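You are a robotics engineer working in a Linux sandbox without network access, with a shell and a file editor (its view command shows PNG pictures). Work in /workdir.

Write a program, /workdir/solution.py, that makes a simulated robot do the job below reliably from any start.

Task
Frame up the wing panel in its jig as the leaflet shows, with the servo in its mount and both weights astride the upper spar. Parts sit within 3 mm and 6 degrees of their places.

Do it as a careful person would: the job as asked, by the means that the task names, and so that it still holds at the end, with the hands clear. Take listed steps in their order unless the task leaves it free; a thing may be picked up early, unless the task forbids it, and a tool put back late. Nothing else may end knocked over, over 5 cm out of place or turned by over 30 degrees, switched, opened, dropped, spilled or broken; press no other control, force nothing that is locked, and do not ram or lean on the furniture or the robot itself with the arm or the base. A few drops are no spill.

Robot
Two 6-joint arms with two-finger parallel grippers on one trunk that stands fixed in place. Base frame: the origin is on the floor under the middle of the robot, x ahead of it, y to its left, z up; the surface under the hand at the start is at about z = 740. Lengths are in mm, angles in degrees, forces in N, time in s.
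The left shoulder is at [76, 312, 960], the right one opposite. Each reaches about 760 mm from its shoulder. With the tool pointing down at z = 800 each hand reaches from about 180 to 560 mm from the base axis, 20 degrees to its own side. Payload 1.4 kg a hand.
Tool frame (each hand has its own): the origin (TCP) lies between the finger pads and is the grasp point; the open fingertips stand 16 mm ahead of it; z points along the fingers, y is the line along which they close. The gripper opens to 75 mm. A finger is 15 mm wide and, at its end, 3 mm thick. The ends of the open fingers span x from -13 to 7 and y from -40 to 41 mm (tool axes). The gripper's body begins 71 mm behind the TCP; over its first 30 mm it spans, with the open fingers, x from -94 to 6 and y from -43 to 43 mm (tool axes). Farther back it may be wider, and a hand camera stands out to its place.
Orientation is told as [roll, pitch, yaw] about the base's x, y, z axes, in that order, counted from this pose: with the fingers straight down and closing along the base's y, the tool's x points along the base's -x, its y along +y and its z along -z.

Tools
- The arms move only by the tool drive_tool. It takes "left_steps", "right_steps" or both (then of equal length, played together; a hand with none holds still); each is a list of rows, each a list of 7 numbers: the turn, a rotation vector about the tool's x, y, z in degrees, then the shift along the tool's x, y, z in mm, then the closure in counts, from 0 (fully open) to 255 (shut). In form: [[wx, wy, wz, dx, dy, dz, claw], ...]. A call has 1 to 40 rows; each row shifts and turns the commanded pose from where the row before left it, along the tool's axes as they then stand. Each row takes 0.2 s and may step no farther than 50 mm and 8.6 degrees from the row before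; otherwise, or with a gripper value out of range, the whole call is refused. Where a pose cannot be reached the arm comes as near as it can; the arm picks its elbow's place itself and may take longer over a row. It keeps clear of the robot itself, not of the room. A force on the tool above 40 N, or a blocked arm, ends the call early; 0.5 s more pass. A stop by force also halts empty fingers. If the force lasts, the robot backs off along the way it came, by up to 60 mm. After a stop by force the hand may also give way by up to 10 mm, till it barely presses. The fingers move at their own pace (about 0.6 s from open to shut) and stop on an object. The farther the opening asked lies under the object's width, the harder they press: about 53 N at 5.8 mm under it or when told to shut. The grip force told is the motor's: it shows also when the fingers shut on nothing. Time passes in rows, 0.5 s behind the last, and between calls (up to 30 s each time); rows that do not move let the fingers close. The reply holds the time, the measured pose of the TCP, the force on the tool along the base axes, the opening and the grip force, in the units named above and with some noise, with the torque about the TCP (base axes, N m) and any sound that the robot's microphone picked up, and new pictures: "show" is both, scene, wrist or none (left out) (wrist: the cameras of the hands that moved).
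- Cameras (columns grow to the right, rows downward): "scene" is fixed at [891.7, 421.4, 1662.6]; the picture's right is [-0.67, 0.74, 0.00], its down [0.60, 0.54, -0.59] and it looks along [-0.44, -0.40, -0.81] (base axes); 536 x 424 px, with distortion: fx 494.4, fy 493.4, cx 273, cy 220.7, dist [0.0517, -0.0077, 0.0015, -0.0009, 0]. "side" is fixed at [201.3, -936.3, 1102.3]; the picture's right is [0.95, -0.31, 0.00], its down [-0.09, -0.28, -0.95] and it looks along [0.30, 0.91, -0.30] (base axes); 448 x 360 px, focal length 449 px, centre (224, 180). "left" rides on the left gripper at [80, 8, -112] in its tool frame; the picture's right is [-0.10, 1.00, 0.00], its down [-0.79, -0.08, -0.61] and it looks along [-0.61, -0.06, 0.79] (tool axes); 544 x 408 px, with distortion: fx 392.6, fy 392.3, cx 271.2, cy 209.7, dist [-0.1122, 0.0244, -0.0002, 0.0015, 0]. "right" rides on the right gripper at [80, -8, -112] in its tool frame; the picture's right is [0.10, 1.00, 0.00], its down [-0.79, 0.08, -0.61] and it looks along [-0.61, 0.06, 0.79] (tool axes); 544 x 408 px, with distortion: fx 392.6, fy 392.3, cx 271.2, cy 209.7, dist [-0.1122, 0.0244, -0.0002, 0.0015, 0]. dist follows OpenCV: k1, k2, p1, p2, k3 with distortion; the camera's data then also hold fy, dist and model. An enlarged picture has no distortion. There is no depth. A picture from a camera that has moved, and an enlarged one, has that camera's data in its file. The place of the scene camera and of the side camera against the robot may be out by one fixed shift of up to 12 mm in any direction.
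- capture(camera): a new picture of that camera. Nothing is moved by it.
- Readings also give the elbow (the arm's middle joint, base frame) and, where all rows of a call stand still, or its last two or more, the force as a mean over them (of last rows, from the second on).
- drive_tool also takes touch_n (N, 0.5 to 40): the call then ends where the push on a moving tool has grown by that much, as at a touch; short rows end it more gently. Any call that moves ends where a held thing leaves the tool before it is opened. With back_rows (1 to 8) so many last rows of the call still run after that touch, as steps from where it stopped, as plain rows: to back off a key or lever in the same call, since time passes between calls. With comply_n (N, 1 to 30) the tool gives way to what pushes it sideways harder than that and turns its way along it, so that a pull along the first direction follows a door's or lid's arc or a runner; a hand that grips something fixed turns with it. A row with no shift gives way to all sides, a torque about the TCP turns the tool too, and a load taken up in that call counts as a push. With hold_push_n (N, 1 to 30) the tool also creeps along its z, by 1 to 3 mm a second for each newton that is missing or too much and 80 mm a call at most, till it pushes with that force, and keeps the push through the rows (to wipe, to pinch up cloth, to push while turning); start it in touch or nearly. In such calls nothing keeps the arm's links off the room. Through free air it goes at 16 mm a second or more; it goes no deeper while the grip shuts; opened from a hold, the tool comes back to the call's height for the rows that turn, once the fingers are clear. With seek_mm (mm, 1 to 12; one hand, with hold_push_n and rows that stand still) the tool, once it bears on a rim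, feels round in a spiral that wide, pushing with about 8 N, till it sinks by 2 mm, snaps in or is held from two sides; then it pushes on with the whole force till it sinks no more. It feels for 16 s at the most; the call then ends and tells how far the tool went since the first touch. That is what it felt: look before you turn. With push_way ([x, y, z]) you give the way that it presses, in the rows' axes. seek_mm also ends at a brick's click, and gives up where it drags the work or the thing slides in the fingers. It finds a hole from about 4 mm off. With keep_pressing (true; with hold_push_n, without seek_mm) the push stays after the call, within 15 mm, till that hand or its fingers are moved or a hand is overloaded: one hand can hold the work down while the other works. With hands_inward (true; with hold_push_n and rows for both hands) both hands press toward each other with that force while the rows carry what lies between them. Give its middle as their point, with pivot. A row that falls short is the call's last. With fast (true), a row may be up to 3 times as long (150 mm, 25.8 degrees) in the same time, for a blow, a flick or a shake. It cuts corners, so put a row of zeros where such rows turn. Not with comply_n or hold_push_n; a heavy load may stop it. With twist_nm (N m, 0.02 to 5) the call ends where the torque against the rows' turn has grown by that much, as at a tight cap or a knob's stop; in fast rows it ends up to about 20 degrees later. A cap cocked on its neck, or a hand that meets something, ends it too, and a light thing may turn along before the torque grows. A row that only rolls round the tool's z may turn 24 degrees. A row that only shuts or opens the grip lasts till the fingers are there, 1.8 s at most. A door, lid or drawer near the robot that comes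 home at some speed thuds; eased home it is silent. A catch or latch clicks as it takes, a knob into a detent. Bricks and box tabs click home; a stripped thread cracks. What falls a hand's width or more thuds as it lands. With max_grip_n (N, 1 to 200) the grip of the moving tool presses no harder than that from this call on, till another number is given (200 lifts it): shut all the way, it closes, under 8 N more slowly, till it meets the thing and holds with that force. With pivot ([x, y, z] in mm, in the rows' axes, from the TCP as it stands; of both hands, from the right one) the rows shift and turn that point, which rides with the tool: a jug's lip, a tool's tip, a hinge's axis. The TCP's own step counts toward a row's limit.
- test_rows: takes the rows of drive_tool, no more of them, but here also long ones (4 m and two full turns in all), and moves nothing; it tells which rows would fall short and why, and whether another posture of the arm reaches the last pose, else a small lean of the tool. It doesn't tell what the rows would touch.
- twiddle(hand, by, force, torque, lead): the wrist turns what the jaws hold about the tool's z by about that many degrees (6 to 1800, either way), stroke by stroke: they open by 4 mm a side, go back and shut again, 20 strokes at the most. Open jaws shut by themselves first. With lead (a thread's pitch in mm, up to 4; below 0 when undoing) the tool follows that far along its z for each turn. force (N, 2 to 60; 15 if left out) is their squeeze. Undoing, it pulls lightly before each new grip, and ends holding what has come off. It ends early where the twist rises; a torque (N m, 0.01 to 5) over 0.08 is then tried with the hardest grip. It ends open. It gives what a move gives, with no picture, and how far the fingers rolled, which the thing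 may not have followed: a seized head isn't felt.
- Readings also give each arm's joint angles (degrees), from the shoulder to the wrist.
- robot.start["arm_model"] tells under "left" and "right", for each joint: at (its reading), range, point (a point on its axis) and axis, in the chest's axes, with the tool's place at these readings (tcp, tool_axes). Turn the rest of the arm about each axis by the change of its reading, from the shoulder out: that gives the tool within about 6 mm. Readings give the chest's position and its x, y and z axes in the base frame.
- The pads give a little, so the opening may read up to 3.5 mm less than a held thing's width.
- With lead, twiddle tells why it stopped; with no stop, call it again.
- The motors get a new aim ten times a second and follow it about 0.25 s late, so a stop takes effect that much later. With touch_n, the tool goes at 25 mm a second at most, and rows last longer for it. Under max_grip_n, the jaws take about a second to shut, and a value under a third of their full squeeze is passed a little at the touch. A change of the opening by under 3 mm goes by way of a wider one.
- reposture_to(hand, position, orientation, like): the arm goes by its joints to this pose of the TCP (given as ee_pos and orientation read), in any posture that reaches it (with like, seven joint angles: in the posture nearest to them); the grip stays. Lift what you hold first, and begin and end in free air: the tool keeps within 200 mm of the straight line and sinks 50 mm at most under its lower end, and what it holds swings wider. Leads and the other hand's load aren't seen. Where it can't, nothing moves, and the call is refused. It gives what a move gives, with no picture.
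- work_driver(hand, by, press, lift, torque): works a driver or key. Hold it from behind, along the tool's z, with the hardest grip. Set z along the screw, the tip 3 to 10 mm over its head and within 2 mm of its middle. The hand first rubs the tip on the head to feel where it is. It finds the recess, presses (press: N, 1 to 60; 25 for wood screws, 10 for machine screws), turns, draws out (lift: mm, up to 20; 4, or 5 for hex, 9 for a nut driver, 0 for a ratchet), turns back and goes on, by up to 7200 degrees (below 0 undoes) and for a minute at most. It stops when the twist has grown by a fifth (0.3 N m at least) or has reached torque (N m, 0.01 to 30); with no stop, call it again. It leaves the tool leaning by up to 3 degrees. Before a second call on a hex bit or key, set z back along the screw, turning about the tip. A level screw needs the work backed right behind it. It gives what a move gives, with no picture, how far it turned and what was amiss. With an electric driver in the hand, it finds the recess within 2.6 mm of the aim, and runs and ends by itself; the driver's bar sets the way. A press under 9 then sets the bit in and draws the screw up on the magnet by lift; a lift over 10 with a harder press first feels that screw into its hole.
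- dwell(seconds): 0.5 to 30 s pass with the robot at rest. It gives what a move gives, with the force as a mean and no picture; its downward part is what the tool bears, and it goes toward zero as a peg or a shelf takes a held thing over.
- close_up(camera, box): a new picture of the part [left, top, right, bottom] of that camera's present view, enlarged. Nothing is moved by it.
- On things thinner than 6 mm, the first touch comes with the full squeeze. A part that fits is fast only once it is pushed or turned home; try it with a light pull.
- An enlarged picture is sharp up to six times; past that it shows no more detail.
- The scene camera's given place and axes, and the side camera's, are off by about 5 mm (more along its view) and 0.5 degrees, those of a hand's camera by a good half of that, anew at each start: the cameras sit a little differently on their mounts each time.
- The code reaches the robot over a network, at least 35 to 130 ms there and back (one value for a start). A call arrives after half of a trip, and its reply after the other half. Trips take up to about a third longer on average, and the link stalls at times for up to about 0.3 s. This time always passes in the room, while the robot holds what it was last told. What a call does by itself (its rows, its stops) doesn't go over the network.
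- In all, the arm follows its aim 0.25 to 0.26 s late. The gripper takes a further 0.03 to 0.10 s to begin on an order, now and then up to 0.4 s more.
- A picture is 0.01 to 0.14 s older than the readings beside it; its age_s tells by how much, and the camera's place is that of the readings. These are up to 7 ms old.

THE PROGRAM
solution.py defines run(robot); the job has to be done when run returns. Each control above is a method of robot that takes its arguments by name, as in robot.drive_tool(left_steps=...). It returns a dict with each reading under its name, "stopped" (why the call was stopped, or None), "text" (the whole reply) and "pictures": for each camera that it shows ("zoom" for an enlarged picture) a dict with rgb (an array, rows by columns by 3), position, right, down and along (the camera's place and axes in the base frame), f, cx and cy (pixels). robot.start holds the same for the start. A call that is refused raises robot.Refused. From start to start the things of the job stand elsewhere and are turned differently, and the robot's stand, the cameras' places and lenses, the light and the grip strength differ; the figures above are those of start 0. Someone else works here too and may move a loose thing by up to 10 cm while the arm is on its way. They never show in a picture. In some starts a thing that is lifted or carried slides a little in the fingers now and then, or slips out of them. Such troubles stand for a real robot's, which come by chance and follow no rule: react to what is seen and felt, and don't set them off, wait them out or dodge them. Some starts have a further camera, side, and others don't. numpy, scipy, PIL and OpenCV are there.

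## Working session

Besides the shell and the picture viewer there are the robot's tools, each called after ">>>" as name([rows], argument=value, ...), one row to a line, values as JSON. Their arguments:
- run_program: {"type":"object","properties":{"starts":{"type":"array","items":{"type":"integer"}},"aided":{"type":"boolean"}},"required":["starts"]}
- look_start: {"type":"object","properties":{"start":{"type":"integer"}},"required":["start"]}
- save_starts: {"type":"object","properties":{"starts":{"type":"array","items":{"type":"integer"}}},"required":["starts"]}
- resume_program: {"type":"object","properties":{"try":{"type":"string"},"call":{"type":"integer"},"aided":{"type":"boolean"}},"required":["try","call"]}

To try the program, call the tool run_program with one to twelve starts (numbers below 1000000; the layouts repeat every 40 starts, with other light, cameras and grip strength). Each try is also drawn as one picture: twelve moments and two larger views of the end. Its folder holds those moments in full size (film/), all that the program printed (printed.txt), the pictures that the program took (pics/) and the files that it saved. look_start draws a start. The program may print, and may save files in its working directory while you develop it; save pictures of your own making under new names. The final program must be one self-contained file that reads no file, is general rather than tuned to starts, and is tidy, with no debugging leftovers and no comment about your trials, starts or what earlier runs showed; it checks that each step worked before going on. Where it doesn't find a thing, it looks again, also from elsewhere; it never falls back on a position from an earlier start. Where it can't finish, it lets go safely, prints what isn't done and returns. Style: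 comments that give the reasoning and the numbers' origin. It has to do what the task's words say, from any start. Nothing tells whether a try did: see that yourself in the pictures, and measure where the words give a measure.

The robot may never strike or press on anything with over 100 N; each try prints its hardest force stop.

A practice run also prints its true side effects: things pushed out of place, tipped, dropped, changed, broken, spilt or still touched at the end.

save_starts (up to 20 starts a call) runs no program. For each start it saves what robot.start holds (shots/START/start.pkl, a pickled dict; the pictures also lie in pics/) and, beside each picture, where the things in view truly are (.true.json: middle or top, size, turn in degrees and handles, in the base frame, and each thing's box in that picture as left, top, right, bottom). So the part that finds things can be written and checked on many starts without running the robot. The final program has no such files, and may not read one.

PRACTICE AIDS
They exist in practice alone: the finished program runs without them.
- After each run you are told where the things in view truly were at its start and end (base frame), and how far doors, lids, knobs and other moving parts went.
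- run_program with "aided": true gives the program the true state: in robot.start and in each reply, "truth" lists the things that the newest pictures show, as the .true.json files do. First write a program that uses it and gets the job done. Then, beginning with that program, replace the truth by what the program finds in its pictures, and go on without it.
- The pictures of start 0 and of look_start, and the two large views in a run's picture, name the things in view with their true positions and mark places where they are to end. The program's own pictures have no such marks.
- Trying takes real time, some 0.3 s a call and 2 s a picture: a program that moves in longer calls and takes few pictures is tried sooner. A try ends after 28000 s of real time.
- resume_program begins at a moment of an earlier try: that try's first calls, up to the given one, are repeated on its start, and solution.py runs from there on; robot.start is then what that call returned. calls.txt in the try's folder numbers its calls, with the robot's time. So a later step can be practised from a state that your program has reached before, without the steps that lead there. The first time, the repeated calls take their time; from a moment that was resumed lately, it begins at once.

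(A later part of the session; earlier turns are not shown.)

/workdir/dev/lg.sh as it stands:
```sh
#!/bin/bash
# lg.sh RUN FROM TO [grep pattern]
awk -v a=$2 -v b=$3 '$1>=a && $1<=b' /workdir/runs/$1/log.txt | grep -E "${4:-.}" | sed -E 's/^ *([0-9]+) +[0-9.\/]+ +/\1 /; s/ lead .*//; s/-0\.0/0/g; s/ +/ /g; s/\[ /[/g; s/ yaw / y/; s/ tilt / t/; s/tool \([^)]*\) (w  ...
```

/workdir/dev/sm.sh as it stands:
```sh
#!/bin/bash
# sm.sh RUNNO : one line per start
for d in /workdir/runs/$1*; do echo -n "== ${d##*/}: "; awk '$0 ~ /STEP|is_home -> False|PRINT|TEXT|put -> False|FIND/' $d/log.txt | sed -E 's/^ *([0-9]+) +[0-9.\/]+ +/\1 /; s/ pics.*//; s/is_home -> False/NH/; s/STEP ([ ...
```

>>> run_program(starts=[64,65,66,69,32,33,34,35,36,37,38,39])

```text
start 64: the program ran to its end; ended at 1257 s after 565 calls; force stops 0; side effects: none; picture: runs/036_start64/film.png
truly, at the start (base frame, mm): brown root rib middle [552.0, 247.0, 766.0], turned -90.0 degrees; brown root rib middle [552.0, 387.0, 766.0], turned -90.0 degrees; balsa rib middle [552.0, 415.0, 766.0], turned -90.0 degrees; balsa rib middle [552.0, 191.0, 766.0], turned -90.0 degrees; orange servo rib middle [552.0, 331.0, 766.0], turned -90.0 degrees; orange servo rib middle [552.0, 219.0, 766.0], turned -90.0 degrees; balsa rib middle [552.0, 303.0, 766.0], turned -90.0 degrees; balsa rib middle [552.0, 359.0, 766.0], turned -90.0 degrees; balsa rib middle [552.0, 275.0, 766.0], turned -90.0 degrees; spruce spar middle [482.0, -232.0, 768.0], turned 0.0 degrees; spruce spar middle [482.0, -306.0, 768.0], turned 0.0 degrees; carbon spar middle [482.0, -269.0, 767.0], turned 0.0 degrees; carbon spar middle [482.0, -343.0, 767.0], turned 0.0 degrees; leading edge strip middle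 [482.0, -380.0, 770.0], turned 0.0 degrees; trailing edge strip middle [482.0, -424.0, 768.0], turned 0.0 degrees; servo mount middle [344.0, 319.0, 757.0], turned 109.0 degrees
truly, at the end (base frame, mm): brown root rib middle [517.0, 142.0, 780.0], turned -90.0 degrees; brown root rib middle [517.0, 104.0, 780.0], turned -90.0 degrees; balsa rib middle [517.0, 66.0, 780.0], turned -90.0 degrees; balsa rib middle [518.0, -162.0, 780.0], turned -90.0 degrees; orange servo rib middle [518.0, -9.0, 780.0], turned -90.0 degrees; orange servo rib middle [518.0, -48.0, 780.0], turned -90.0 degrees; balsa rib middle [518.0, -86.0, 780.0], turned -90.0 degrees; balsa rib middle [517.0, 28.0, 780.0], turned -90.0 degrees; balsa rib middle [518.0, -124.0, 780.0], turned -90.0 degrees; spruce spar middle [492.0, -11.0, 770.0], turned 90.0 degrees; spruce spar middle [493.0, -9.0, 790.0], turned 90.0 degrees; carbon spar middle [463.0, -9.0, 786.0], turned 90.0 degrees; carbon spar middle [550.0, -9.0, 783.0], turned 90.0 degrees; leading edge strip middle [435.0, -9.0, 772.0], turned -90.0 degrees; trailing edge strip middle [606.0, -9.0, 770.0], turned -90.0 degrees; servo mount middle [523.0, -28.0, 781.0], turned 90.0 degrees
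[444] the weight is not where it was
[565] The panel is framed up.
calls 565 pics 251 t 1256 real 2226

start 65: the program ran to its end; ended at 1397 s after 422 calls; force stops 0; side effects: none; picture: runs/036_start65/film.png
truly, at the start (base frame, mm): brown root rib middle [402.0, 147.0, 766.0], turned -90.0 degrees; brown root rib middle [402.0, 287.0, 766.0], turned -90.0 degrees; balsa rib middle [402.0, 315.0, 766.0], turned -90.0 degrees; balsa rib middle [402.0, 91.0, 766.0], turned -90.0 degrees; orange servo rib middle [402.0, 231.0, 766.0], turned -90.0 degrees; orange servo rib middle [402.0, 119.0, 766.0], turned -90.0 degrees; balsa rib middle [402.0, 203.0, 766.0], turned -90.0 degrees; balsa rib middle [402.0, 259.0, 766.0], turned -90.0 degrees; balsa rib middle [402.0, 175.0, 766.0], turned -90.0 degrees; spruce spar middle [332.0, -332.0, 768.0], turned 0.0 degrees; spruce spar middle [332.0, -406.0, 768.0], turned 0.0 degrees; carbon spar middle [332.0, -369.0, 767.0], turned 0.0 degrees; carbon spar middle [332.0, -443.0, 767.0], turned 0.0 degrees; leading edge strip middle [332.0, -480.0, 770.0], turned 0.0 degrees; trailing edge strip middle [332.0, -524.0, 768.0], turned 0.0 degrees; servo mount middle [173.0, 150.0, 757.0], turned -88.0 degrees
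truly, at the end (base frame, mm): brown root rib middle [367.0, 42.0, 780.0], turned -90.0 degrees; brown root rib middle [367.0, 4.0, 780.0], turned -90.0 degrees; balsa rib middle [367.0, -34.0, 780.0], turned -90.0 degrees; balsa rib middle [367.0, -262.0, 780.0], turned -90.0 degrees; orange servo rib middle [367.0, -110.0, 780.0], turned -90.0 degrees; orange servo rib middle [367.0, -148.0, 780.0], turned -90.0 degrees; balsa rib middle [367.0, -186.0, 780.0], turned -90.0 degrees; balsa rib middle [367.0, -72.0, 780.0], turned -90.0 degrees; balsa rib middle [367.0, -224.0, 780.0], turned -90.0 degrees; spruce spar middle [342.0, -110.0, 770.0], turned 90.0 degrees; spruce spar middle [332.0, -406.0, 768.0], turned 0.0 degrees; carbon spar middle [332.0, -369.0, 767.0], turned 0.0 degrees; carbon spar middle [332.0, -443.0, 767.0], turned 0.0 degrees; leading edge strip middle [332.0, -480.0, 770.0], turned 0.0 degrees; trailing edge strip middle [332.0, -524.0, 768.0], turned 0.0 degrees; servo mount middle [173.0, 150.0, 757.0], turned -88.0 degrees
[94] the left arm was held up
[143] the left arm was held up
[145] the left arm was held up
[213] the left arm was held up
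[215] the left arm was held up
[217] the left arm was held up
[269] the left arm was held up
[271] the left arm was held up
[273] the left arm was held up
[354] the left arm was held up
[356] the left arm was held up
[358] the left arm was held up
[360] the left arm was held up
[362] the left arm was held up
[364] the left arm was held up
[365] the leading edge would not go in
[369] the left arm was held up
[371] the left arm was held up
[373] the left arm was held up
[375] the left arm was held up
[377] the left arm was held up
[379] the left arm was held up
[381] the left arm was held up
[382] the leading edge would not go in
[386] the left arm was held up
[388] the left arm was held up
[390] the left arm was held up
[392] the left arm was held up
[394] the left arm was held up
[396] the left arm was held up
[398] the left arm was held up
[399] the leading edge would not go in
[401] the left arm was held up
[403] the left arm was held up
[405] the left arm was held up
[407] the left arm was held up
[409] the left arm was held up
[411] the left arm was held up
[413] the left arm was held up
[414] the leading edge would not go in
[418] the left arm was held up
[420] the left arm was held up
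[421] the left arm was held up
[422] the left arm was held up
[422] Not done: leading edge, trailing edge, front carbon spar, rear carbon spar, upper spar, servo mount, servo, weight by the root, weight by the tip
calls 422 pics 148 t 1397 real 2775

start 66: the program ran to its end; ended at 3110 s after 1152 calls; force stops 1, the hardest at 40 N; side effects: none; picture: runs/036_start66/film.png
truly, at the start (base frame, mm): brown root rib middle [402.0, 147.0, 766.0], turned -90.0 degrees; brown root rib middle [402.0, 287.0, 766.0], turned -90.0 degrees; balsa rib middle [402.0, 315.0, 766.0], turned -90.0 degrees; balsa rib middle [402.0, 91.0, 766.0], turned -90.0 degrees; orange servo rib middle [402.0, 231.0, 766.0], turned -90.0 degrees; orange servo rib middle [402.0, 119.0, 766.0], turned -90.0 degrees; balsa rib middle [402.0, 203.0, 766.0], turned -90.0 degrees; balsa rib middle [402.0, 259.0, 766.0], turned -90.0 degrees; balsa rib middle [402.0, 175.0, 766.0], turned -90.0 degrees; spruce spar middle [332.0, -332.0, 768.0], turned 0.0 degrees; spruce spar middle [332.0, -406.0, 768.0], turned 0.0 degrees; carbon spar middle [332.0, -369.0, 767.0], turned 0.0 degrees; carbon spar middle [332.0, -443.0, 767.0], turned 0.0 degrees; leading edge strip middle [332.0, -480.0, 770.0], turned 0.0 degrees; trailing edge strip middle [332.0, -524.0, 768.0], turned 0.0 degrees; servo mount middle [176.0, -69.0, 757.0], turned -164.0 degrees
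truly, at the end (base frame, mm): brown root rib middle [367.0, 42.0, 780.0], turned -90.0 degrees; brown root rib middle [367.0, 4.0, 780.0], turned -90.0 degrees; balsa rib middle [367.0, -34.0, 780.0], turned -90.0 degrees; balsa rib middle [366.0, -262.0, 780.0], turned -90.0 degrees; orange servo rib middle [367.0, -110.0, 780.0], turned -90.0 degrees; orange servo rib middle [367.0, -148.0, 780.0], turned -90.0 degrees; balsa rib middle [367.0, -186.0, 780.0], turned -90.0 degrees; balsa rib middle [367.0, -72.0, 780.0], turned -90.0 degrees; balsa rib middle [367.0, -224.0, 780.0], turned -90.0 degrees; spruce spar middle [342.0, -110.0, 770.0], turned 90.0 degrees; spruce spar middle [342.0, -111.0, 790.0], turned 90.0 degrees; carbon spar middle [312.0, -111.0, 786.0], turned 90.0 degrees; carbon spar middle [399.0, -111.0, 783.0], turned 90.0 degrees; leading edge strip middle [285.0, -110.0, 772.0], turned -90.0 degrees; trailing edge strip middle [456.0, -110.0, 770.0], turned -90.0 degrees; servo mount middle [372.0, -130.0, 781.0], turned -90.0 degrees
[340] the fingers did not close on the carbon spar
[408] no hand can look at [-220.    0.  -14.]
[408] no hand can look at [-220.  150.  -14.]
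[408] no hand can look at [-220. -150.  -14.]
[408] no hand can look at [-220.  300.  -14.]
[408] no hand can look at [-220. -300.  -14.]
[408] no hand can look at [-220.  450.  -14.]
[460] the left arm would come too near the robot itself
[464] the left arm was held up
[489] the left arm was held up
[521] the mount is not seen in the fingers
[521] the mount has left the fingers
[531] the left arm was held up
[533] the mount would not go in
[562] the fingers did not close on the mount
[564] the left arm was held up
[571] the left arm was held up
[575] the left arm was held up
[653] the servo is not seen in the fingers
[653] the servo has left the fingers
[680] no hand can look at [-220.    0.  -14.]
[687] no hand can look at [-220. -150.  -14.]
[687] no hand can look at [-220.  150.  -14.]
[717] no hand can look at [-220. -300.  -14.]
[723] no hand can look at [-220.  300.  -14.]
[734] no hand can look at [-220.  450.  -14.]
[770] the left arm was held up
[771] the left arm was held up
[806] the left arm would come too near the robot itself
[830] the servo would not go in
[839] the left arm would come too near the robot itself
[870] the left arm would come too near the robot itself
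[894] the left arm would come too near the robot itself
[917] the servo would not go in
[975] the left arm would come too near the robot itself
[997] the fingers did not close on the servo
[1001] the left arm was held up
[1001] no hand can look at [-220.  -17.  -14.]
[1004] no hand can look at [-220.    0.  -14.]
[1008] the left arm was held up
[1012] no hand can look at [-220. -150.  -14.]
[1012] no hand can look at [-220.  150.  -14.]
[1014] the left arm was held up
[1015] the left arm was held up
[1015] no hand can look at [-220. -300.  -14.]
[1021] no hand can look at [-220.  300.  -14.]
[1032] no hand can look at [-220.  450.  -14.]
[1151] the right arm stopped short: stopped in row 2 (right hand): the force on the tool passed its limit at 40 N (the readings are from after the stop); the commanded pose is now the measured one
[1153] halted
calls 1153 pics 458 t 3110 real 5974

start 69: the program ran to its end; ended at 1868 s after 850 calls; force stops 0; side effects: none; picture: runs/036_start69/film.png
truly, at the start (base frame, mm): brown root rib middle [452.0, 197.0, 766.0], turned -90.0 degrees; brown root rib middle [452.0, 337.0, 766.0], turned -90.0 degrees; balsa rib middle [452.0, 365.0, 766.0], turned -90.0 degrees; balsa rib middle [452.0, 141.0, 766.0], turned -90.0 degrees; orange servo rib middle [452.0, 281.0, 766.0], turned -90.0 degrees; orange servo rib middle [452.0, 169.0, 766.0], turned -90.0 degrees; balsa rib middle [452.0, 253.0, 766.0], turned -90.0 degrees; balsa rib middle [452.0, 309.0, 766.0], turned -90.0 degrees; balsa rib middle [452.0, 225.0, 766.0], turned -90.0 degrees; spruce spar middle [382.0, -282.0, 768.0], turned 0.0 degrees; spruce spar middle [382.0, -356.0, 768.0], turned 0.0 degrees; carbon spar middle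 [382.0, -319.0, 767.0], turned 0.0 degrees; carbon spar middle [382.0, -393.0, 767.0], turned 0.0 degrees; leading edge strip middle [382.0, -430.0, 770.0], turned 0.0 degrees; trailing edge strip middle [382.0, -474.0, 768.0], turned 0.0 degrees; servo mount middle [249.0, 79.0, 757.0], turned -32.0 degrees
truly, at the end (base frame, mm): brown root rib middle [416.0, 93.0, 780.0], turned -90.0 degrees; brown root rib middle [417.0, 54.0, 780.0], turned -90.0 degrees; balsa rib middle [417.0, 16.0, 780.0], turned -90.0 degrees; balsa rib middle [418.0, -212.0, 780.0], turned -90.0 degrees; orange servo rib middle [417.0, -60.0, 780.0], turned -90.0 degrees; orange servo rib middle [417.0, -99.0, 780.0], turned -90.0 degrees; balsa rib middle [417.0, -136.0, 780.0], turned -90.0 degrees; balsa rib middle [417.0, -22.0, 780.0], turned -90.0 degrees; balsa rib middle [418.0, -174.0, 780.0], turned -90.0 degrees; spruce spar middle [392.0, -61.0, 770.0], turned 90.0 degrees; spruce spar middle [392.0, -59.0, 790.0], turned 90.0 degrees; carbon spar middle [362.0, -60.0, 786.0], turned 90.0 degrees; carbon spar middle [449.0, -59.0, 783.0], turned 90.0 degrees; leading edge strip middle [335.0, -59.0, 772.0], turned -90.0 degrees; trailing edge strip middle [506.0, -61.0, 770.0], turned -90.0 degrees; servo mount middle [422.0, -79.0, 782.0], turned -90.0 degrees
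[652] the right arm stopped short: stopped in row 20 (right hand): the held thing left the tool; the commanded pose is now the measured one
[652] the servo has left the fingers
[709] the left arm would come too near the robot itself
[714] the left arm would come too near the robot itself
[719] the left arm would come too near the robot itself
[741] the left arm was held up
[764] the left arm was held up
[765] the weight would not go in
[807] the left arm was held up
[850] The panel is framed up.
calls 850 pics 358 t 1868 real 3179

start 32: the program ran to its end; ended at 1334 s after 610 calls; force stops 0; side effects: none; picture: runs/036_start32/film.png
truly, at the start (base frame, mm): brown root rib middle [552.0, 247.0, 766.0], turned -90.0 degrees; brown root rib middle [552.0, 387.0, 766.0], turned -90.0 degrees; balsa rib middle [552.0, 415.0, 766.0], turned -90.0 degrees; balsa rib middle [552.0, 191.0, 766.0], turned -90.0 degrees; orange servo rib middle [552.0, 331.0, 766.0], turned -90.0 degrees; orange servo rib middle [552.0, 219.0, 766.0], turned -90.0 degrees; balsa rib middle [552.0, 303.0, 766.0], turned -90.0 degrees; balsa rib middle [552.0, 359.0, 766.0], turned -90.0 degrees; balsa rib middle [552.0, 275.0, 766.0], turned -90.0 degrees; spruce spar middle [482.0, -232.0, 768.0], turned 0.0 degrees; spruce spar middle [482.0, -306.0, 768.0], turned 0.0 degrees; carbon spar middle [482.0, -269.0, 767.0], turned 0.0 degrees; carbon spar middle [482.0, -343.0, 767.0], turned 0.0 degrees; leading edge strip middle [482.0, -380.0, 770.0], turned 0.0 degrees; trailing edge strip middle [482.0, -424.0, 768.0], turned 0.0 degrees; servo mount middle [355.0, -47.0, 757.0], turned 123.0 degrees
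truly, at the end (base frame, mm): brown root rib middle [516.0, 142.0, 780.0], turned -90.0 degrees; brown root rib middle [516.0, 104.0, 780.0], turned -90.0 degrees; balsa rib middle [516.0, 66.0, 780.0], turned -90.0 degrees; balsa rib middle [516.0, -162.0, 780.0], turned -90.0 degrees; orange servo rib middle [516.0, -10.0, 780.0], turned -90.0 degrees; orange servo rib middle [516.0, -48.0, 780.0], turned -90.0 degrees; balsa rib middle [516.0, -86.0, 780.0], turned -90.0 degrees; balsa rib middle [516.0, 28.0, 780.0], turned -90.0 degrees; balsa rib middle [516.0, -124.0, 780.0], turned -90.0 degrees; spruce spar middle [492.0, -10.0, 770.0], turned 90.0 degrees; spruce spar middle [491.0, -10.0, 790.0], turned 90.0 degrees; carbon spar middle [461.0, -10.0, 786.0], turned 90.0 degrees; carbon spar middle [548.0, -10.0, 783.0], turned 90.0 degrees; leading edge strip middle [435.0, -10.0, 772.0], turned -90.0 degrees; trailing edge strip middle [606.0, -10.0, 770.0], turned -90.0 degrees; servo mount middle [521.0, -28.0, 781.0], turned 90.0 degrees
[610] The panel is framed up.
calls 610 pics 283 t 1333 real 2374

start 33: the program ran to its end; ended at 1383 s after 680 calls; force stops 0; side effects: none; picture: runs/036_start33/film.png
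truly, at the start (base frame, mm): brown root rib middle [552.0, 247.0, 766.0], turned -90.0 degrees; brown root rib middle [552.0, 387.0, 766.0], turned -90.0 degrees; balsa rib middle [552.0, 415.0, 766.0], turned -90.0 degrees; balsa rib middle [552.0, 191.0, 766.0], turned -90.0 degrees; orange servo rib middle [552.0, 331.0, 766.0], turned -90.0 degrees; orange servo rib middle [552.0, 219.0, 766.0], turned -90.0 degrees; balsa rib middle [552.0, 303.0, 766.0], turned -90.0 degrees; balsa rib middle [552.0, 359.0, 766.0], turned -90.0 degrees; balsa rib middle [552.0, 275.0, 766.0], turned -90.0 degrees; spruce spar middle [482.0, -232.0, 768.0], turned 0.0 degrees; spruce spar middle [482.0, -306.0, 768.0], turned 0.0 degrees; carbon spar middle [482.0, -269.0, 767.0], turned 0.0 degrees; carbon spar middle [482.0, -343.0, 767.0], turned 0.0 degrees; leading edge strip middle [482.0, -380.0, 770.0], turned 0.0 degrees; trailing edge strip middle [482.0, -424.0, 768.0], turned 0.0 degrees; servo mount middle [325.0, 160.0, 757.0], turned -88.0 degrees
truly, at the end (base frame, mm): brown root rib middle [516.0, 142.0, 780.0], turned -90.0 degrees; brown root rib middle [516.0, 104.0, 780.0], turned -90.0 degrees; balsa rib middle [516.0, 66.0, 780.0], turned -90.0 degrees; balsa rib middle [517.0, -162.0, 780.0], turned -90.0 degrees; orange servo rib middle [516.0, -10.0, 780.0], turned -90.0 degrees; orange servo rib middle [517.0, -48.0, 780.0], turned -90.0 degrees; balsa rib middle [517.0, -86.0, 780.0], turned -90.0 degrees; balsa rib middle [516.0, 28.0, 780.0], turned -90.0 degrees; balsa rib middle [517.0, -124.0, 780.0], turned -90.0 degrees; spruce spar middle [492.0, -10.0, 770.0], turned 90.0 degrees; spruce spar middle [491.0, -10.0, 790.0], turned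 90.0 degrees; carbon spar middle [462.0, -9.0, 786.0], turned 90.0 degrees; carbon spar middle [549.0, -9.0, 783.0], turned 90.0 degrees; leading edge strip middle [435.0, -10.0, 772.0], turned -90.0 degrees; trailing edge strip middle [606.0, -9.0, 770.0], turned -90.0 degrees; servo mount middle [522.0, -29.0, 781.0], turned -90.0 degrees
[155] the brown rib does not sit down
[234] the brown rib does not sit down
[680] The panel is framed up.
calls 680 pics 331 t 1383 real 3064

start 34: the program ran to its end; ended at 1123 s after 578 calls; force stops 0; side effects: none; picture: runs/036_start34/film.png
truly, at the start (base frame, mm): brown root rib middle [452.0, 197.0, 766.0], turned -90.0 degrees; brown root rib middle [452.0, 337.0, 766.0], turned -90.0 degrees; balsa rib middle [452.0, 365.0, 766.0], turned -90.0 degrees; balsa rib middle [452.0, 141.0, 766.0], turned -90.0 degrees; orange servo rib middle [452.0, 281.0, 766.0], turned -90.0 degrees; orange servo rib middle [452.0, 169.0, 766.0], turned -90.0 degrees; balsa rib middle [452.0, 253.0, 766.0], turned -90.0 degrees; balsa rib middle [452.0, 309.0, 766.0], turned -90.0 degrees; balsa rib middle [452.0, 225.0, 766.0], turned -90.0 degrees; spruce spar middle [382.0, -282.0, 768.0], turned 0.0 degrees; spruce spar middle [382.0, -356.0, 768.0], turned 0.0 degrees; carbon spar middle [382.0, -319.0, 767.0], turned 0.0 degrees; carbon spar middle [382.0, -393.0, 767.0], turned 0.0 degrees; leading edge strip middle [382.0, -430.0, 770.0], turned 0.0 degrees; trailing edge strip middle [382.0, -474.0, 768.0], turned 0.0 degrees; servo mount middle [209.0, 126.0, 754.0], turned -56.0 degrees
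truly, at the end (base frame, mm): brown root rib middle [417.0, 92.0, 780.0], turned -90.0 degrees; brown root rib middle [417.0, 54.0, 780.0], turned -90.0 degrees; balsa rib middle [417.0, 16.0, 780.0], turned -90.0 degrees; balsa rib middle [416.0, -201.0, 774.0], turned 153.0 degrees; orange servo rib middle [417.0, -60.0, 780.0], turned -90.0 degrees; orange servo rib middle [417.0, -98.0, 780.0], turned -90.0 degrees; balsa rib middle [417.0, -136.0, 780.0], turned -90.0 degrees; balsa rib middle [417.0, -5.0, 780.0], turned -89.0 degrees; balsa rib middle [416.0, -174.0, 780.0], turned -90.0 degrees; spruce spar middle [392.0, -59.0, 770.0], turned 90.0 degrees; spruce spar middle [392.0, -60.0, 790.0], turned 90.0 degrees; carbon spar middle [362.0, -60.0, 786.0], turned 90.0 degrees; carbon spar middle [449.0, -60.0, 783.0], turned 90.0 degrees; leading edge strip middle [335.0, -59.0, 772.0], turned -90.0 degrees; trailing edge strip middle [506.0, -59.0, 770.0], turned -90.0 degrees; servo mount middle [421.0, -80.0, 781.0], turned -90.0 degrees
[578] The panel is framed up.
calls 578 pics 254 t 1122 real 2063

start 35: the program ran to its end; ended at 1003 s after 485 calls; force stops 1, the hardest at 40 N; side effects: none; picture: runs/036_start35/film.png
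truly, at the start (base frame, mm): brown root rib middle [502.0, 297.0, 766.0], turned -90.0 degrees; brown root rib middle [502.0, 437.0, 766.0], turned -90.0 degrees; balsa rib middle [502.0, 465.0, 766.0], turned -90.0 degrees; balsa rib middle [502.0, 241.0, 766.0], turned -90.0 degrees; orange servo rib middle [502.0, 381.0, 766.0], turned -90.0 degrees; orange servo rib middle [502.0, 269.0, 766.0], turned -90.0 degrees; balsa rib middle [502.0, 353.0, 766.0], turned -90.0 degrees; balsa rib middle [502.0, 409.0, 766.0], turned -90.0 degrees; balsa rib middle [502.0, 325.0, 766.0], turned -90.0 degrees; spruce spar middle [432.0, -182.0, 768.0], turned 0.0 degrees; spruce spar middle [432.0, -256.0, 768.0], turned 0.0 degrees; carbon spar middle [432.0, -219.0, 767.0], turned 0.0 degrees; carbon spar middle [432.0, -293.0, 767.0], turned 0.0 degrees; leading edge strip middle [432.0, -330.0, 770.0], turned 0.0 degrees; trailing edge strip middle [432.0, -374.0, 768.0], turned 0.0 degrees; servo mount middle [279.0, 275.0, 757.0], turned -4.0 degrees
truly, at the end (base frame, mm): brown root rib middle [467.0, 192.0, 780.0], turned -90.0 degrees; brown root rib middle [467.0, 154.0, 780.0], turned -90.0 degrees; balsa rib middle [467.0, 116.0, 780.0], turned -90.0 degrees; balsa rib middle [467.0, -112.0, 780.0], turned -90.0 degrees; orange servo rib middle [467.0, 40.0, 780.0], turned -90.0 degrees; orange servo rib middle [467.0, 2.0, 780.0], turned -90.0 degrees; balsa rib middle [467.0, -36.0, 780.0], turned -90.0 degrees; balsa rib middle [467.0, 78.0, 780.0], turned -90.0 degrees; balsa rib middle [467.0, -74.0, 780.0], turned -90.0 degrees; spruce spar middle [442.0, 40.0, 770.0], turned 90.0 degrees; spruce spar middle [442.0, 39.0, 790.0], turned 90.0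 degrees; carbon spar middle [412.0, 39.0, 786.0], turned 90.0 degrees; carbon spar middle [499.0, 39.0, 783.0], turned 90.0 degrees; leading edge strip middle [385.0, 39.0, 772.0], turned -90.0 degrees; trailing edge strip middle [556.0, 40.0, 770.0], turned -90.0 degrees; servo mount middle [472.0, 21.0, 781.0], turned 90.0 degrees
[485] The panel is framed up.
calls 485 pics 224 t 1003 real 1913

start 36: the program ran to its end; ended at 1022 s after 511 calls; force stops 0; side effects: none; picture: runs/036_start36/film.png
truly, at the start (base frame, mm): brown root rib middle [502.0, 247.0, 766.0], turned -90.0 degrees; brown root rib middle [502.0, 387.0, 766.0], turned -90.0 degrees; balsa rib middle [502.0, 415.0, 766.0], turned -90.0 degrees; balsa rib middle [502.0, 191.0, 766.0], turned -90.0 degrees; orange servo rib middle [502.0, 331.0, 766.0], turned -90.0 degrees; orange servo rib middle [502.0, 219.0, 766.0], turned -90.0 degrees; balsa rib middle [502.0, 303.0, 766.0], turned -90.0 degrees; balsa rib middle [502.0, 359.0, 766.0], turned -90.0 degrees; balsa rib middle [502.0, 275.0, 766.0], turned -90.0 degrees; spruce spar middle [432.0, -232.0, 768.0], turned 0.0 degrees; spruce spar middle [432.0, -306.0, 768.0], turned 0.0 degrees; carbon spar middle [432.0, -269.0, 767.0], turned 0.0 degrees; carbon spar middle [432.0, -343.0, 767.0], turned 0.0 degrees; leading edge strip middle [432.0, -380.0, 770.0], turned 0.0 degrees; trailing edge strip middle [432.0, -424.0, 768.0], turned 0.0 degrees; servo mount middle [256.0, -69.0, 753.0], turned -22.0 degrees
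truly, at the end (base frame, mm): brown root rib middle [467.0, 142.0, 780.0], turned -90.0 degrees; brown root rib middle [467.0, 104.0, 780.0], turned -90.0 degrees; balsa rib middle [467.0, 66.0, 780.0], turned -90.0 degrees; balsa rib middle [468.0, -162.0, 780.0], turned -90.0 degrees; orange servo rib middle [467.0, -10.0, 780.0], turned -90.0 degrees; orange servo rib middle [467.0, -48.0, 780.0], turned -90.0 degrees; balsa rib middle [468.0, -86.0, 780.0], turned -90.0 degrees; balsa rib middle [467.0, 28.0, 780.0], turned -90.0 degrees; balsa rib middle [468.0, -124.0, 780.0], turned -90.0 degrees; spruce spar middle [442.0, -10.0, 770.0], turned 90.0 degrees; spruce spar middle [443.0, -10.0, 790.0], turned 90.0 degrees; carbon spar middle [412.0, -9.0, 786.0], turned 90.0 degrees; carbon spar middle [500.0, -9.0, 783.0], turned 90.0 degrees; leading edge strip middle [385.0, -11.0, 772.0], turned -90.0 degrees; trailing edge strip middle [556.0, -9.0, 770.0], turned -90.0 degrees; servo mount middle [473.0, -29.0, 781.0], turned -90.0 degrees
[511] The panel is framed up.
calls 511 pics 235 t 1022 real 1970

start 37: the program ran to its end; ended at 1400 s after 651 calls; force stops 0; side effects: none; picture: runs/036_start37/film.png
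truly, at the start (base frame, mm): brown root rib middle [552.0, 147.0, 766.0], turned -90.0 degrees; brown root rib middle [552.0, 287.0, 766.0], turned -90.0 degrees; balsa rib middle [552.0, 315.0, 766.0], turned -90.0 degrees; balsa rib middle [552.0, 91.0, 766.0], turned -90.0 degrees; orange servo rib middle [552.0, 231.0, 766.0], turned -90.0 degrees; orange servo rib middle [552.0, 119.0, 766.0], turned -90.0 degrees; balsa rib middle [552.0, 203.0, 766.0], turned -90.0 degrees; balsa rib middle [552.0, 259.0, 766.0], turned -90.0 degrees; balsa rib middle [552.0, 175.0, 766.0], turned -90.0 degrees; spruce spar middle [482.0, -332.0, 768.0], turned 0.0 degrees; spruce spar middle [482.0, -406.0, 768.0], turned 0.0 degrees; carbon spar middle [482.0, -369.0, 767.0], turned 0.0 degrees; carbon spar middle [482.0, -443.0, 767.0], turned 0.0 degrees; leading edge strip middle [482.0, -480.0, 770.0], turned 0.0 degrees; trailing edge strip middle [482.0, -524.0, 768.0], turned 0.0 degrees; servo mount middle [312.0, -210.0, 755.0], turned -76.0 degrees
truly, at the end (base frame, mm): brown root rib middle [517.0, 42.0, 780.0], turned -90.0 degrees; brown root rib middle [517.0, 4.0, 780.0], turned -90.0 degrees; balsa rib middle [517.0, -34.0, 780.0], turned -90.0 degrees; balsa rib middle [516.0, -262.0, 780.0], turned -90.0 degrees; orange servo rib middle [517.0, -110.0, 780.0], turned -90.0 degrees; orange servo rib middle [517.0, -148.0, 780.0], turned -90.0 degrees; balsa rib middle [516.0, -186.0, 780.0], turned -90.0 degrees; balsa rib middle [517.0, -72.0, 780.0], turned -90.0 degrees; balsa rib middle [516.0, -224.0, 780.0], turned -90.0 degrees; spruce spar middle [492.0, -111.0, 770.0], turned 90.0 degrees; spruce spar middle [491.0, -110.0, 790.0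], turned 90.0 degrees; carbon spar middle [461.0, -110.0, 786.0], turned 90.0 degrees; carbon spar middle [548.0, -109.0, 783.0], turned 90.0 degrees; leading edge strip middle [436.0, -110.0, 772.0], turned -90.0 degrees; trailing edge strip middle [606.0, -110.0, 770.0], turned -90.0 degrees; servo mount middle [521.0, -129.0, 781.0], turned -90.0 degrees
[651] The panel is framed up.
calls 651 pics 289 t 1400 real 2575

start 38: the program ran to its end; ended at 1316 s after 629 calls; force stops 1, the hardest at 40 N; side effects: none; picture: runs/036_start38/film.png
truly, at the start (base frame, mm): brown root rib middle [452.0, 247.0, 766.0], turned -90.0 degrees; brown root rib middle [452.0, 387.0, 766.0], turned -90.0 degrees; balsa rib middle [452.0, 415.0, 766.0], turned -90.0 degrees; balsa rib middle [452.0, 191.0, 766.0], turned -90.0 degrees; orange servo rib middle [452.0, 331.0, 766.0], turned -90.0 degrees; orange servo rib middle [452.0, 219.0, 766.0], turned -90.0 degrees; balsa rib middle [452.0, 303.0, 766.0], turned -90.0 degrees; balsa rib middle [452.0, 359.0, 766.0], turned -90.0 degrees; balsa rib middle [452.0, 275.0, 766.0], turned -90.0 degrees; spruce spar middle [382.0, -232.0, 768.0], turned 0.0 degrees; spruce spar middle [382.0, -306.0, 768.0], turned 0.0 degrees; carbon spar middle [382.0, -269.0, 767.0], turned 0.0 degrees; carbon spar middle [382.0, -343.0, 767.0], turned 0.0 degrees; leading edge strip middle [441.0, -527.0, 746.0], turned -174.0 degrees; trailing edge strip middle [382.0, -424.0, 768.0], turned 0.0 degrees; servo mount middle [209.0, -1.0, 754.0], turned 107.0 degrees
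truly, at the end (base frame, mm): brown root rib middle [416.0, 142.0, 780.0], turned -90.0 degrees; brown root rib middle [416.0, 104.0, 780.0], turned -90.0 degrees; balsa rib middle [416.0, 66.0, 780.0], turned -90.0 degrees; balsa rib middle [416.0, -162.0, 780.0], turned -90.0 degrees; orange servo rib middle [416.0, -10.0, 780.0], turned -90.0 degrees; orange servo rib middle [416.0, -49.0, 780.0], turned -90.0 degrees; balsa rib middle [416.0, -86.0, 780.0], turned -90.0 degrees; balsa rib middle [416.0, 28.0, 780.0], turned -90.0 degrees; balsa rib middle [416.0, -124.0, 780.0], turned -90.0 degrees; spruce spar middle [392.0, -11.0, 770.0], turned 90.0 degrees; spruce spar middle [391.0, -9.0, 790.0], turned 90.0 degrees; carbon spar middle [361.0, -9.0, 786.0], turned 90.0 degrees; carbon spar middle [449.0, -9.0, 783.0], turned 90.0 degrees; leading edge strip middle [335.0, -10.0, 772.0], turned -90.0 degrees; trailing edge strip middle [506.0, -10.0, 770.0], turned -90.0 degrees; servo mount middle [422.0, -29.0, 781.0], turned -90.0 degrees
[629] The panel is framed up.
calls 629 pics 270 t 1315 real 2366

start 39: the program ran to its end; ended at 1334 s after 630 calls; force stops 0; side effects: none; picture: runs/036_start39/film.png
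truly, at the start (base frame, mm): brown root rib middle [552.0, 247.0, 766.0], turned -90.0 degrees; brown root rib middle [552.0, 387.0, 766.0], turned -90.0 degrees; balsa rib middle [552.0, 415.0, 766.0], turned -90.0 degrees; balsa rib middle [552.0, 191.0, 766.0], turned -90.0 degrees; orange servo rib middle [552.0, 331.0, 766.0], turned -90.0 degrees; orange servo rib middle [552.0, 219.0, 766.0], turned -90.0 degrees; balsa rib middle [552.0, 303.0, 766.0], turned -90.0 degrees; balsa rib middle [552.0, 359.0, 766.0], turned -90.0 degrees; balsa rib middle [552.0, 275.0, 766.0], turned -90.0 degrees; spruce spar middle [482.0, -232.0, 768.0], turned 0.0 degrees; spruce spar middle [482.0, -306.0, 768.0], turned 0.0 degrees; carbon spar middle [482.0, -269.0, 767.0], turned 0.0 degrees; carbon spar middle [482.0, -343.0, 767.0], turned 0.0 degrees; leading edge strip middle [482.0, -380.0, 770.0], turned 0.0 degrees; trailing edge strip middle [482.0, -424.0, 768.0], turned 0.0 degrees; servo mount middle [305.0, 346.0, 753.0], turned -165.0 degrees
truly, at the end (base frame, mm): brown root rib middle [517.0, 142.0, 780.0], turned -90.0 degrees; brown root rib middle [517.0, 104.0, 780.0], turned -90.0 degrees; balsa rib middle [517.0, 66.0, 780.0], turned -90.0 degrees; balsa rib middle [518.0, -162.0, 780.0], turned -90.0 degrees; orange servo rib middle [517.0, -9.0, 780.0], turned -90.0 degrees; orange servo rib middle [517.0, -48.0, 780.0], turned -90.0 degrees; balsa rib middle [518.0, -85.0, 780.0], turned -90.0 degrees; balsa rib middle [517.0, 28.0, 780.0], turned -90.0 degrees; balsa rib middle [518.0, -124.0, 780.0], turned -90.0 degrees; spruce spar middle [492.0, -10.0, 770.0], turned 90.0 degrees; spruce spar middle [492.0, -10.0, 790.0], turned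 90.0 degrees; carbon spar middle [462.0, -9.0, 786.0], turned 90.0 degrees; carbon spar middle [549.0, -9.0, 783.0], turned 90.0 degrees; leading edge strip middle [435.0, -10.0, 772.0], turned -90.0 degrees; trailing edge strip middle [606.0, -9.0, 770.0], turned -90.0 degrees; servo mount middle [523.0, -29.0, 781.0], turned 90.0 degrees
[630] The panel is framed up.
calls 630 pics 291 t 1333 real 2874
```

```bash
cd /workdir; dev/sm.sh 036_start34; ls runs/036_start34/film; dev/lg.sh 036_start34 0 400 "STEP|locate|is_home|PLAN" | grep -A12 -E "STEP (5|8) " | cut -c1-170
```

```text
== 036_start34: 21 S0;41 S1;59 S2;75 S3;94 S4;110 S5;145 S6;167 NH;174 S7;187 NH;193 S8;209 S9;225 S10;249 S11;274 S12;291 NH;294 NH;319 NH;322 NH;328 NH;336 S13;362 S14;379 S15;379 FIND;386 FIND;396 FIND;398 FIND;447 NH;453 S16;490 NH;496 S17;521 S18;578 The panel is framed up.;
00_0s.png
01_44s.png
02_75s.png
03_127s.png
04_188s.png
05_264s.png
06_344s.png
07_479s.png
08_683s.png
09_906s.png
10_1005s.png
11_1123s.png
110 STEP 5 balsa rib in slot 9 pics 54
110 PLAN balsa rib left tip [-28. 0. 14.] from (1.4 201.0 15.1|0.0 -15.0 0.0) to (-33.6 76.0 29.1|0.0 -15.0 0.0) cost 0.8 final False open 20 20
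112 locate l balsa rib T 0.81 89 (34.9 200.7 -14.3|-1.2 0 0) 
114 locate l balsa rib T 0.73 79 (34.9 200.9 -14.4|-0.1 -0.1 0) 
123 is_home -> T
126 locate r balsa rib T 0.78 128 [92|100] (-1.0 76.2 0.1|-0.3 -0.1 0.0) 
126 PLAN balsa rib right tip [-28. 0. 20.] from (-34.6 76.4 35.1|-0.3 -15.1 0.1) to (-33.6 -152.0 35.1|0.0 -15.0 0.0) cost 7.7 final T open 20 9
131 locate r balsa rib T 0.83 91 (-0.8 76.4 -0.2|0.2 -0.1 0) 
133 locate r balsa rib T 0.95 101 (-0.5 76.5 -0.4|1.1 0 0.0) 
142 is_home -> T
145 locate l balsa rib T 0.88 140 [121|125] (-0.2 -152.1 -0.1|0 0 0) 
145 STEP 6 balsa rib in slot 8 pics 71
145 PLAN balsa rib left tip [-28. 0. 17.] from (-5.4 285.0 13.3|0.0 -45.0 0.0) to (-40.4 -114.0 27.3|0.0 -45.0 0.0) cost 2.8 final T open 20 20
--
193 STEP 8 balsa rib in slot 4 pics 92
193 PLAN balsa rib left tip [-28. 0. 14.] from (1.4 369.0 15.1|0.0 -15.0 0.0) to (-33.6 38.0 29.1|0.0 -15.0 0.0) cost 0.9 final T open 20 20
195 locate l balsa rib T 0.93 104 (34.9 368.9 -14.3|-1.0 -0.1 0) 
197 locate l balsa rib T 0.77 83 (35.1 369.0 -14.3|-0.1 -0.1 -0.1) 
206 is_home -> T
209 locate r balsa rib T 0.94 116 [108|105] (-0.7 38.2 0.1|0.0 -0.1 0.1) 
209 STEP 9 balsa rib in slot 3 pics 100
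209 PLAN balsa rib left tip [-28. 0. 14.] from (1.4 425.0 15.1|0.0 -15.0 0.0) to (-33.6 76.0 29.1|0.0 -15.0 0.0) cost 0.8 final T open 20 20
211 locate l balsa rib T 0.88 98 (34.9 424.8 -14.2|-1.5 0.1 0) 
213 locate l balsa rib T 0.71 77 (35.2 424.9 -14.3|-0.3 -0.1 -0.1) 
222 is_home -> T
225 locate r balsa rib T 0.85 108 [89|87] (-0.5 76.1 0.0|-0.2 0 0) 
225 STEP 10 leading edge pics 108
```

View /workdir/runs/036_start34/film.png

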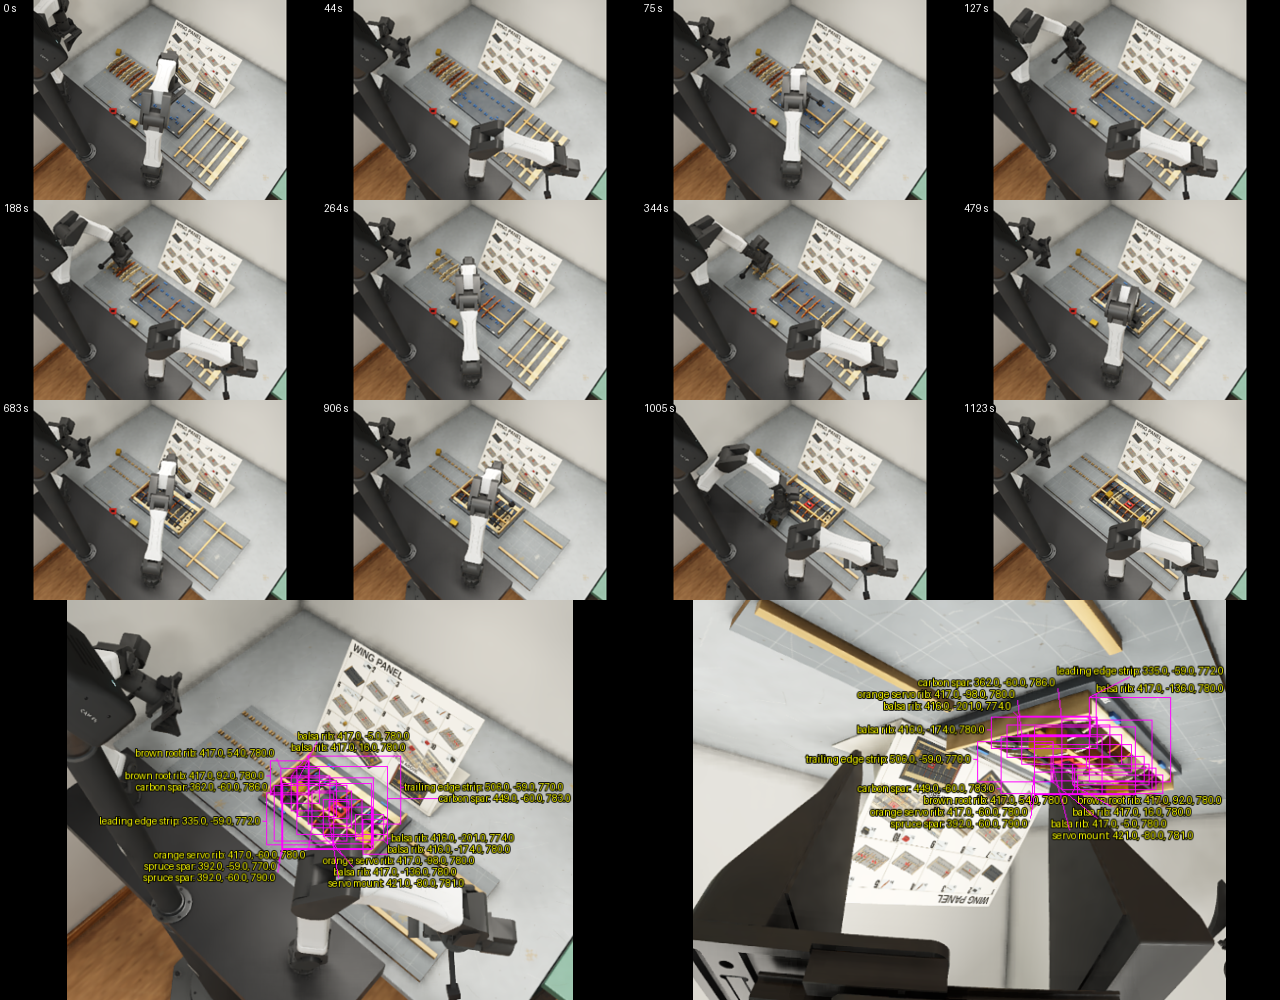

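```bash
cd /workdir; dev/lg.sh 036_start34 274 338 "play|is_home|PLAN|NUDGE|locate|load side" | cut -c1-150; cat dev/ov.py | head -20
```

```text
274 locate l trailing edge T 0.98 91 [89|89] (88.2 0 -0.1|0.0 -0.4 -0.1) 
274 PLAN carbon spar right tip [0. -19. -2.8] from (-21.2 -258.7 10.2|0.2 -15.0 -0.2) to (-55.0 13.4 29.4|0.0 -15.0 90.0) cost 0.8 final T open 22 22
275 play r 24 tool (-21.2 -260.2 31.6|0.1 -15.2 -0.4) w 21.4 F [0.9 0.6 -0.3] 
276 locate r carbon spar T 0.97 209 (-35.0 -259.1 -2.0|0.0 -0.3 89.9) 
277 play r 10 tool (-22.8 -259.2 9.6|0.3 -14.7 -0.1) w 21.4 F [0.3 0.2 0.9] 
278 locate r carbon spar T 0.91 189 (-35.0 -258.9 -2.0|0.1 -0.8 89.9) 
279 play r 3 tool (-23.5 -259.0 9.7|0.4 -14.5 -0.1) w 5.2 F [-3.9 0.4 0. ] 
281 play r 42 w 5.1 F [-0.7 0.6 1.5] held (-56.0 0.7 38.0|-0.1 -0.1 180.0)
283 load side T 0.71 137 [80|81] (-56.1 -2.1 37.1|0.1 -0.1 -179.8) slid [-0.1 -0.9 0.5] 
284 play r 6 w 5.1 F [0.3 -1.1 0.4] held (-54.5 1.0 28.3|-0.2 0 179.9)
286 play r 6 w 5.1 F [-2.4 -1.6 -0.5] held (-54.3 0 28.2|0 0.3 179.9)
287 play r 6 w 5.1 F [-1.2 -0.2 -0.8] held (-56.5 0.3 26.9|-0.2 -0.2 -179.9)
288 play r 7 w 5.1 F [-3.4 -3. 0.2] held (-56.5 0.5 26.7|-0.1 0.1 -179.7)
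289 play r 13 w 5.1 F [-3.1 -2.4 4.3] held (-55.5 -0.5 22.9|0.0 -0.3 179.9)
291 load side T 0.56 109 [24|26] (-56.2 -2.7 23.6|0.9 -0.1 -179.8) slid [0.9 1.9 -0.6] 
291 is_home -> False
291 NUDGE
292 play r 24 w 5.1 F [-0.9 -0.3 4.2] held (-49.4 4.7 25.0|-0.9 1.2 179.7)
294 load side T 0.58 114 [31|38] (-49.3 2.7 25.0|-0.2 1.5 179.3) slid [0.7 1.8 -0.6] 
294 is_home -> False
295 play r 9 w 5.1 F [-0.1 -0.1 -0.3] held (-55.2 0.9 27.9|0.0 -0.2 179.9)
297 play r 14 w 5.1 F [-3.8 -4. 2. ] held (-57.1 0 16.6|0.3 -0.5 -179.9)
299 load side False 0.40 68 [-32|-32] (-56.0 -1.6 16.8|0.2 -0.6 179.7) slid [0. 0. -0.] 
299 is_home -> T
300 play r 3 tool (-56.9 13.0 27.4|0.2 -15.7 90.1) w 22.2 F [-0.1 -0.7 -0.3] 
301 play r 8 tool (-56.6 13.6 58.2|0.3 -15.9 90.1) w 22.2 F [1. 0.6 -0.4] 
302 locate l carbon spar False 0.49 99 [-4|2] (-56.0 -1.6 16.8|0.2 -0.6 179.7) 
303 play r 34 tool (-104.1 -3.8 157.5|0.3 -10.1 -0.6) w 0.0 F [2.8 2.1 0.8] 
304 locate r carbon spar T 0.88 216 [166|187] (-54.6 -0.4 16.0|0 13.8 180.0) 
304 PLAN carbon spar right tip [0. 19. -2.8] from (-57.5 -25.0 27.9|-14.3 -14.6 93.6) to (-55.0 -24.6 29.4|0.0 -15.0 90.0) cost 0.7 final T open 22 22
305 play r 35 tool (-56.4 -24.8 51.8|-14.5 -14.5 93.8) w 21.8 F [-0.6 0.3 0.2] 
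306 locate r carbon spar T 0.71 130 (-54.4 -0.4 16.0|-0.1 13.2 180.0) 
307 play r 11 tool (-56.1 -25.0 27.9|-13.7 -14.9 93.1) w 21.8 F [1.5 3. -0.9] 
308 locate r carbon spar T 0.67 99 (-54.2 -0.4 15.9|-0.2 12.9 179.6) 
309 play r 3 tool (-57.0 -25.6 27.4|-13.6 -14.8 93.0) w 5.1 F [-3.3 -2.4 0.2] 
310 play r 19 w 5.3 F [-0.1 0. 1.1] held (-53.7 -0.2 38.5|-0.2 0.0 179.8)
312 load side T 0.79 148 [108|109] (-54.0 -1.1 39.7|0.5 -0.2 179.8) slid [0.6 -0.7 -1. ] 
313 play r 7 w 5.3 F [0.4 1. 3.1] held (-52.6 4.6 33.5|-0.9 0.3 -179.8)
315 play r 6 w 5.3 F [-0.3 0.5 2.4] held (-53.3 3.7 32.7|-0.6 0.5 -180.0)
316 play r 6 w 5.3 F [1.5 2.2 2.1] held (-55.5 0.4 28.1|-0.3 -0.1 -179.9)
317 play r 14 w 5.3 F [-3.5 -2. 7.8] held (-53.2 2.4 24.1|-0.5 0.3 179.8)
319 load side T 0.53 100 [10|10] (-52.7 1.2 24.8|0.2 0.6 179.8) slid [0.8 0.2 -0.1] 
319 is_home -> False
319 NUDGE
320 play r 25 w 5.3 F [-1.8 -0.2 6.3] held (-56.9 0.7 23.6|-0.1 -0.4 -179.9)
322 load side T 0.54 101 [15|13] (-56.9 0.7 23.6|0.4 -0.4 -179.9) slid [0.7 0.1 0. ] 
322 is_home -> False
323 play r 9 w 5.3 F [-0.5 -0.8 0.2] held (-56.2 0.1 26.2|0 -0.3 179.9)
325 play r 7 w 5.3 F [-0.4 0. 0.4] held (-55.1 -0.3 27.0|0.0 0.0 -179.8)
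326 play r 13 w 5.3 F [0.5 0.1 3.2] held (-54.7 6.4 20.7|-1.7 0 -179.8)
328 load side T 0.58 102 [27|27] (-54.9 5.4 21.2|-2.1 0.1 -179.9) slid [-0.3 0.9 -0.4] 
328 is_home -> False
328 NUDGE
329 play r 23 w 5.3 F [1.4 2. 3.5] held (-55.7 -1.0 16.8|0.2 -0.1 179.7)
331 load side T 0.54 88 [12|18] (-55.7 -1.0 16.7|-0.1 0 179.5) slid [-0.3 -1.1 0.4] 
331 is_home -> T
332 play r 3 tool (-57.3 -27.8 25.0|-0.2 -16.3 89.9) w 21.9 F [0.8 -0.1 -0.3] 
333 play r 8 tool (-56.8 -26.5 54.4|-0.2 -16.5 89.9) w 21.9 F [0.3 -0.6 -0.8] 
334 locate l carbon spar False 0.57 112 [27|36] (-55.7 -1.0 16.7|-0.1 0 179.5) 
335 play r 36 tool (-106.0 -3.0 156.9|0.3 -10.2 -0.5) w 0.0 F [0.6 0.4 0.2] 
336 locate r carbon spar T 0.83 204 [163|164] (-55.7 -0.4 16.7|0 0.4 179.7) 
336 PLAN carbon spar right tip [0. -19. -2.8] from (-21.6 -332.4 10.2|0 -15.0 -0.1) to (32.0 13.4 25.9|0.0 -15.0 90.0) cost 0.9 final T open 22 22
337 play r 26 tool (-22.0 -332.8 29.3|0.1 -14.9 0) w 22.2 F [0.6 1.1 0.4] 
338 locate r carbon spar T 0.98 217 (-35.0 -332.3 -2.0|0.0 -0.2 89.8) 
"""ov.py RUN call [call...]  -> pics/m.png with the overlays (or raw pictures) of these calls"""
import sys, pickle, cv2, numpy as np, glob
d='/workdir/runs/'+sys.argv[1]; F=pickle.load(open(d+'/files.pkl','rb')); ims=[]
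for c in sys.argv[2:]:
    raw=c.endswith('r'); c=int(c.rstrip('r'))
    k=[] if raw else [k for k in F if k.startswith('%04d_'%c)]
    if k: ims.append(cv2.imdecode(np.frombuffer(F[k[-1]],np.uint8),1))
    else:
        im=cv2.imdecode(np.frombuffer(pickle.loads(F['%04d.snap'%c])['picture']['rgb'],np.uint8),1)[...,::-1]
        im=cv2.resize(im,None,fx=1.5,fy=1.5,interpolation=cv2.INTER_CUBIC); cv2.putText(im,str(c),(5,22),0,.7,(0,255,255),2); ims.append(im)
cols=1 if len(ims)==1 else 2 if len(ims)<=4 else 3
if len(ims)>4: ims=[cv2.resize(i,None,fx=2/3,fy=2/3,interpolation=cv2.INTER_AREA) for i in ims]
h=max(i.shape[0] for i in ims);w=max(i.shape[1] for i in ims)
W=np.zeros((h*((len(ims)+cols-1)//cols),w*cols,3),np.uint8)
for k,i in enumerate(ims): W[h*(k//cols):h*(k//cols)+i.shape[0],w*(k%cols):w*(k%cols)+i.shape[1]]=i
cv2.imwrite('/workdir/pics/m.png',W)
```

```bash
cd /workdir; python3 dev/ov.py 036_start34 274r 283r 291r 304r
```

```text
(no output)
```

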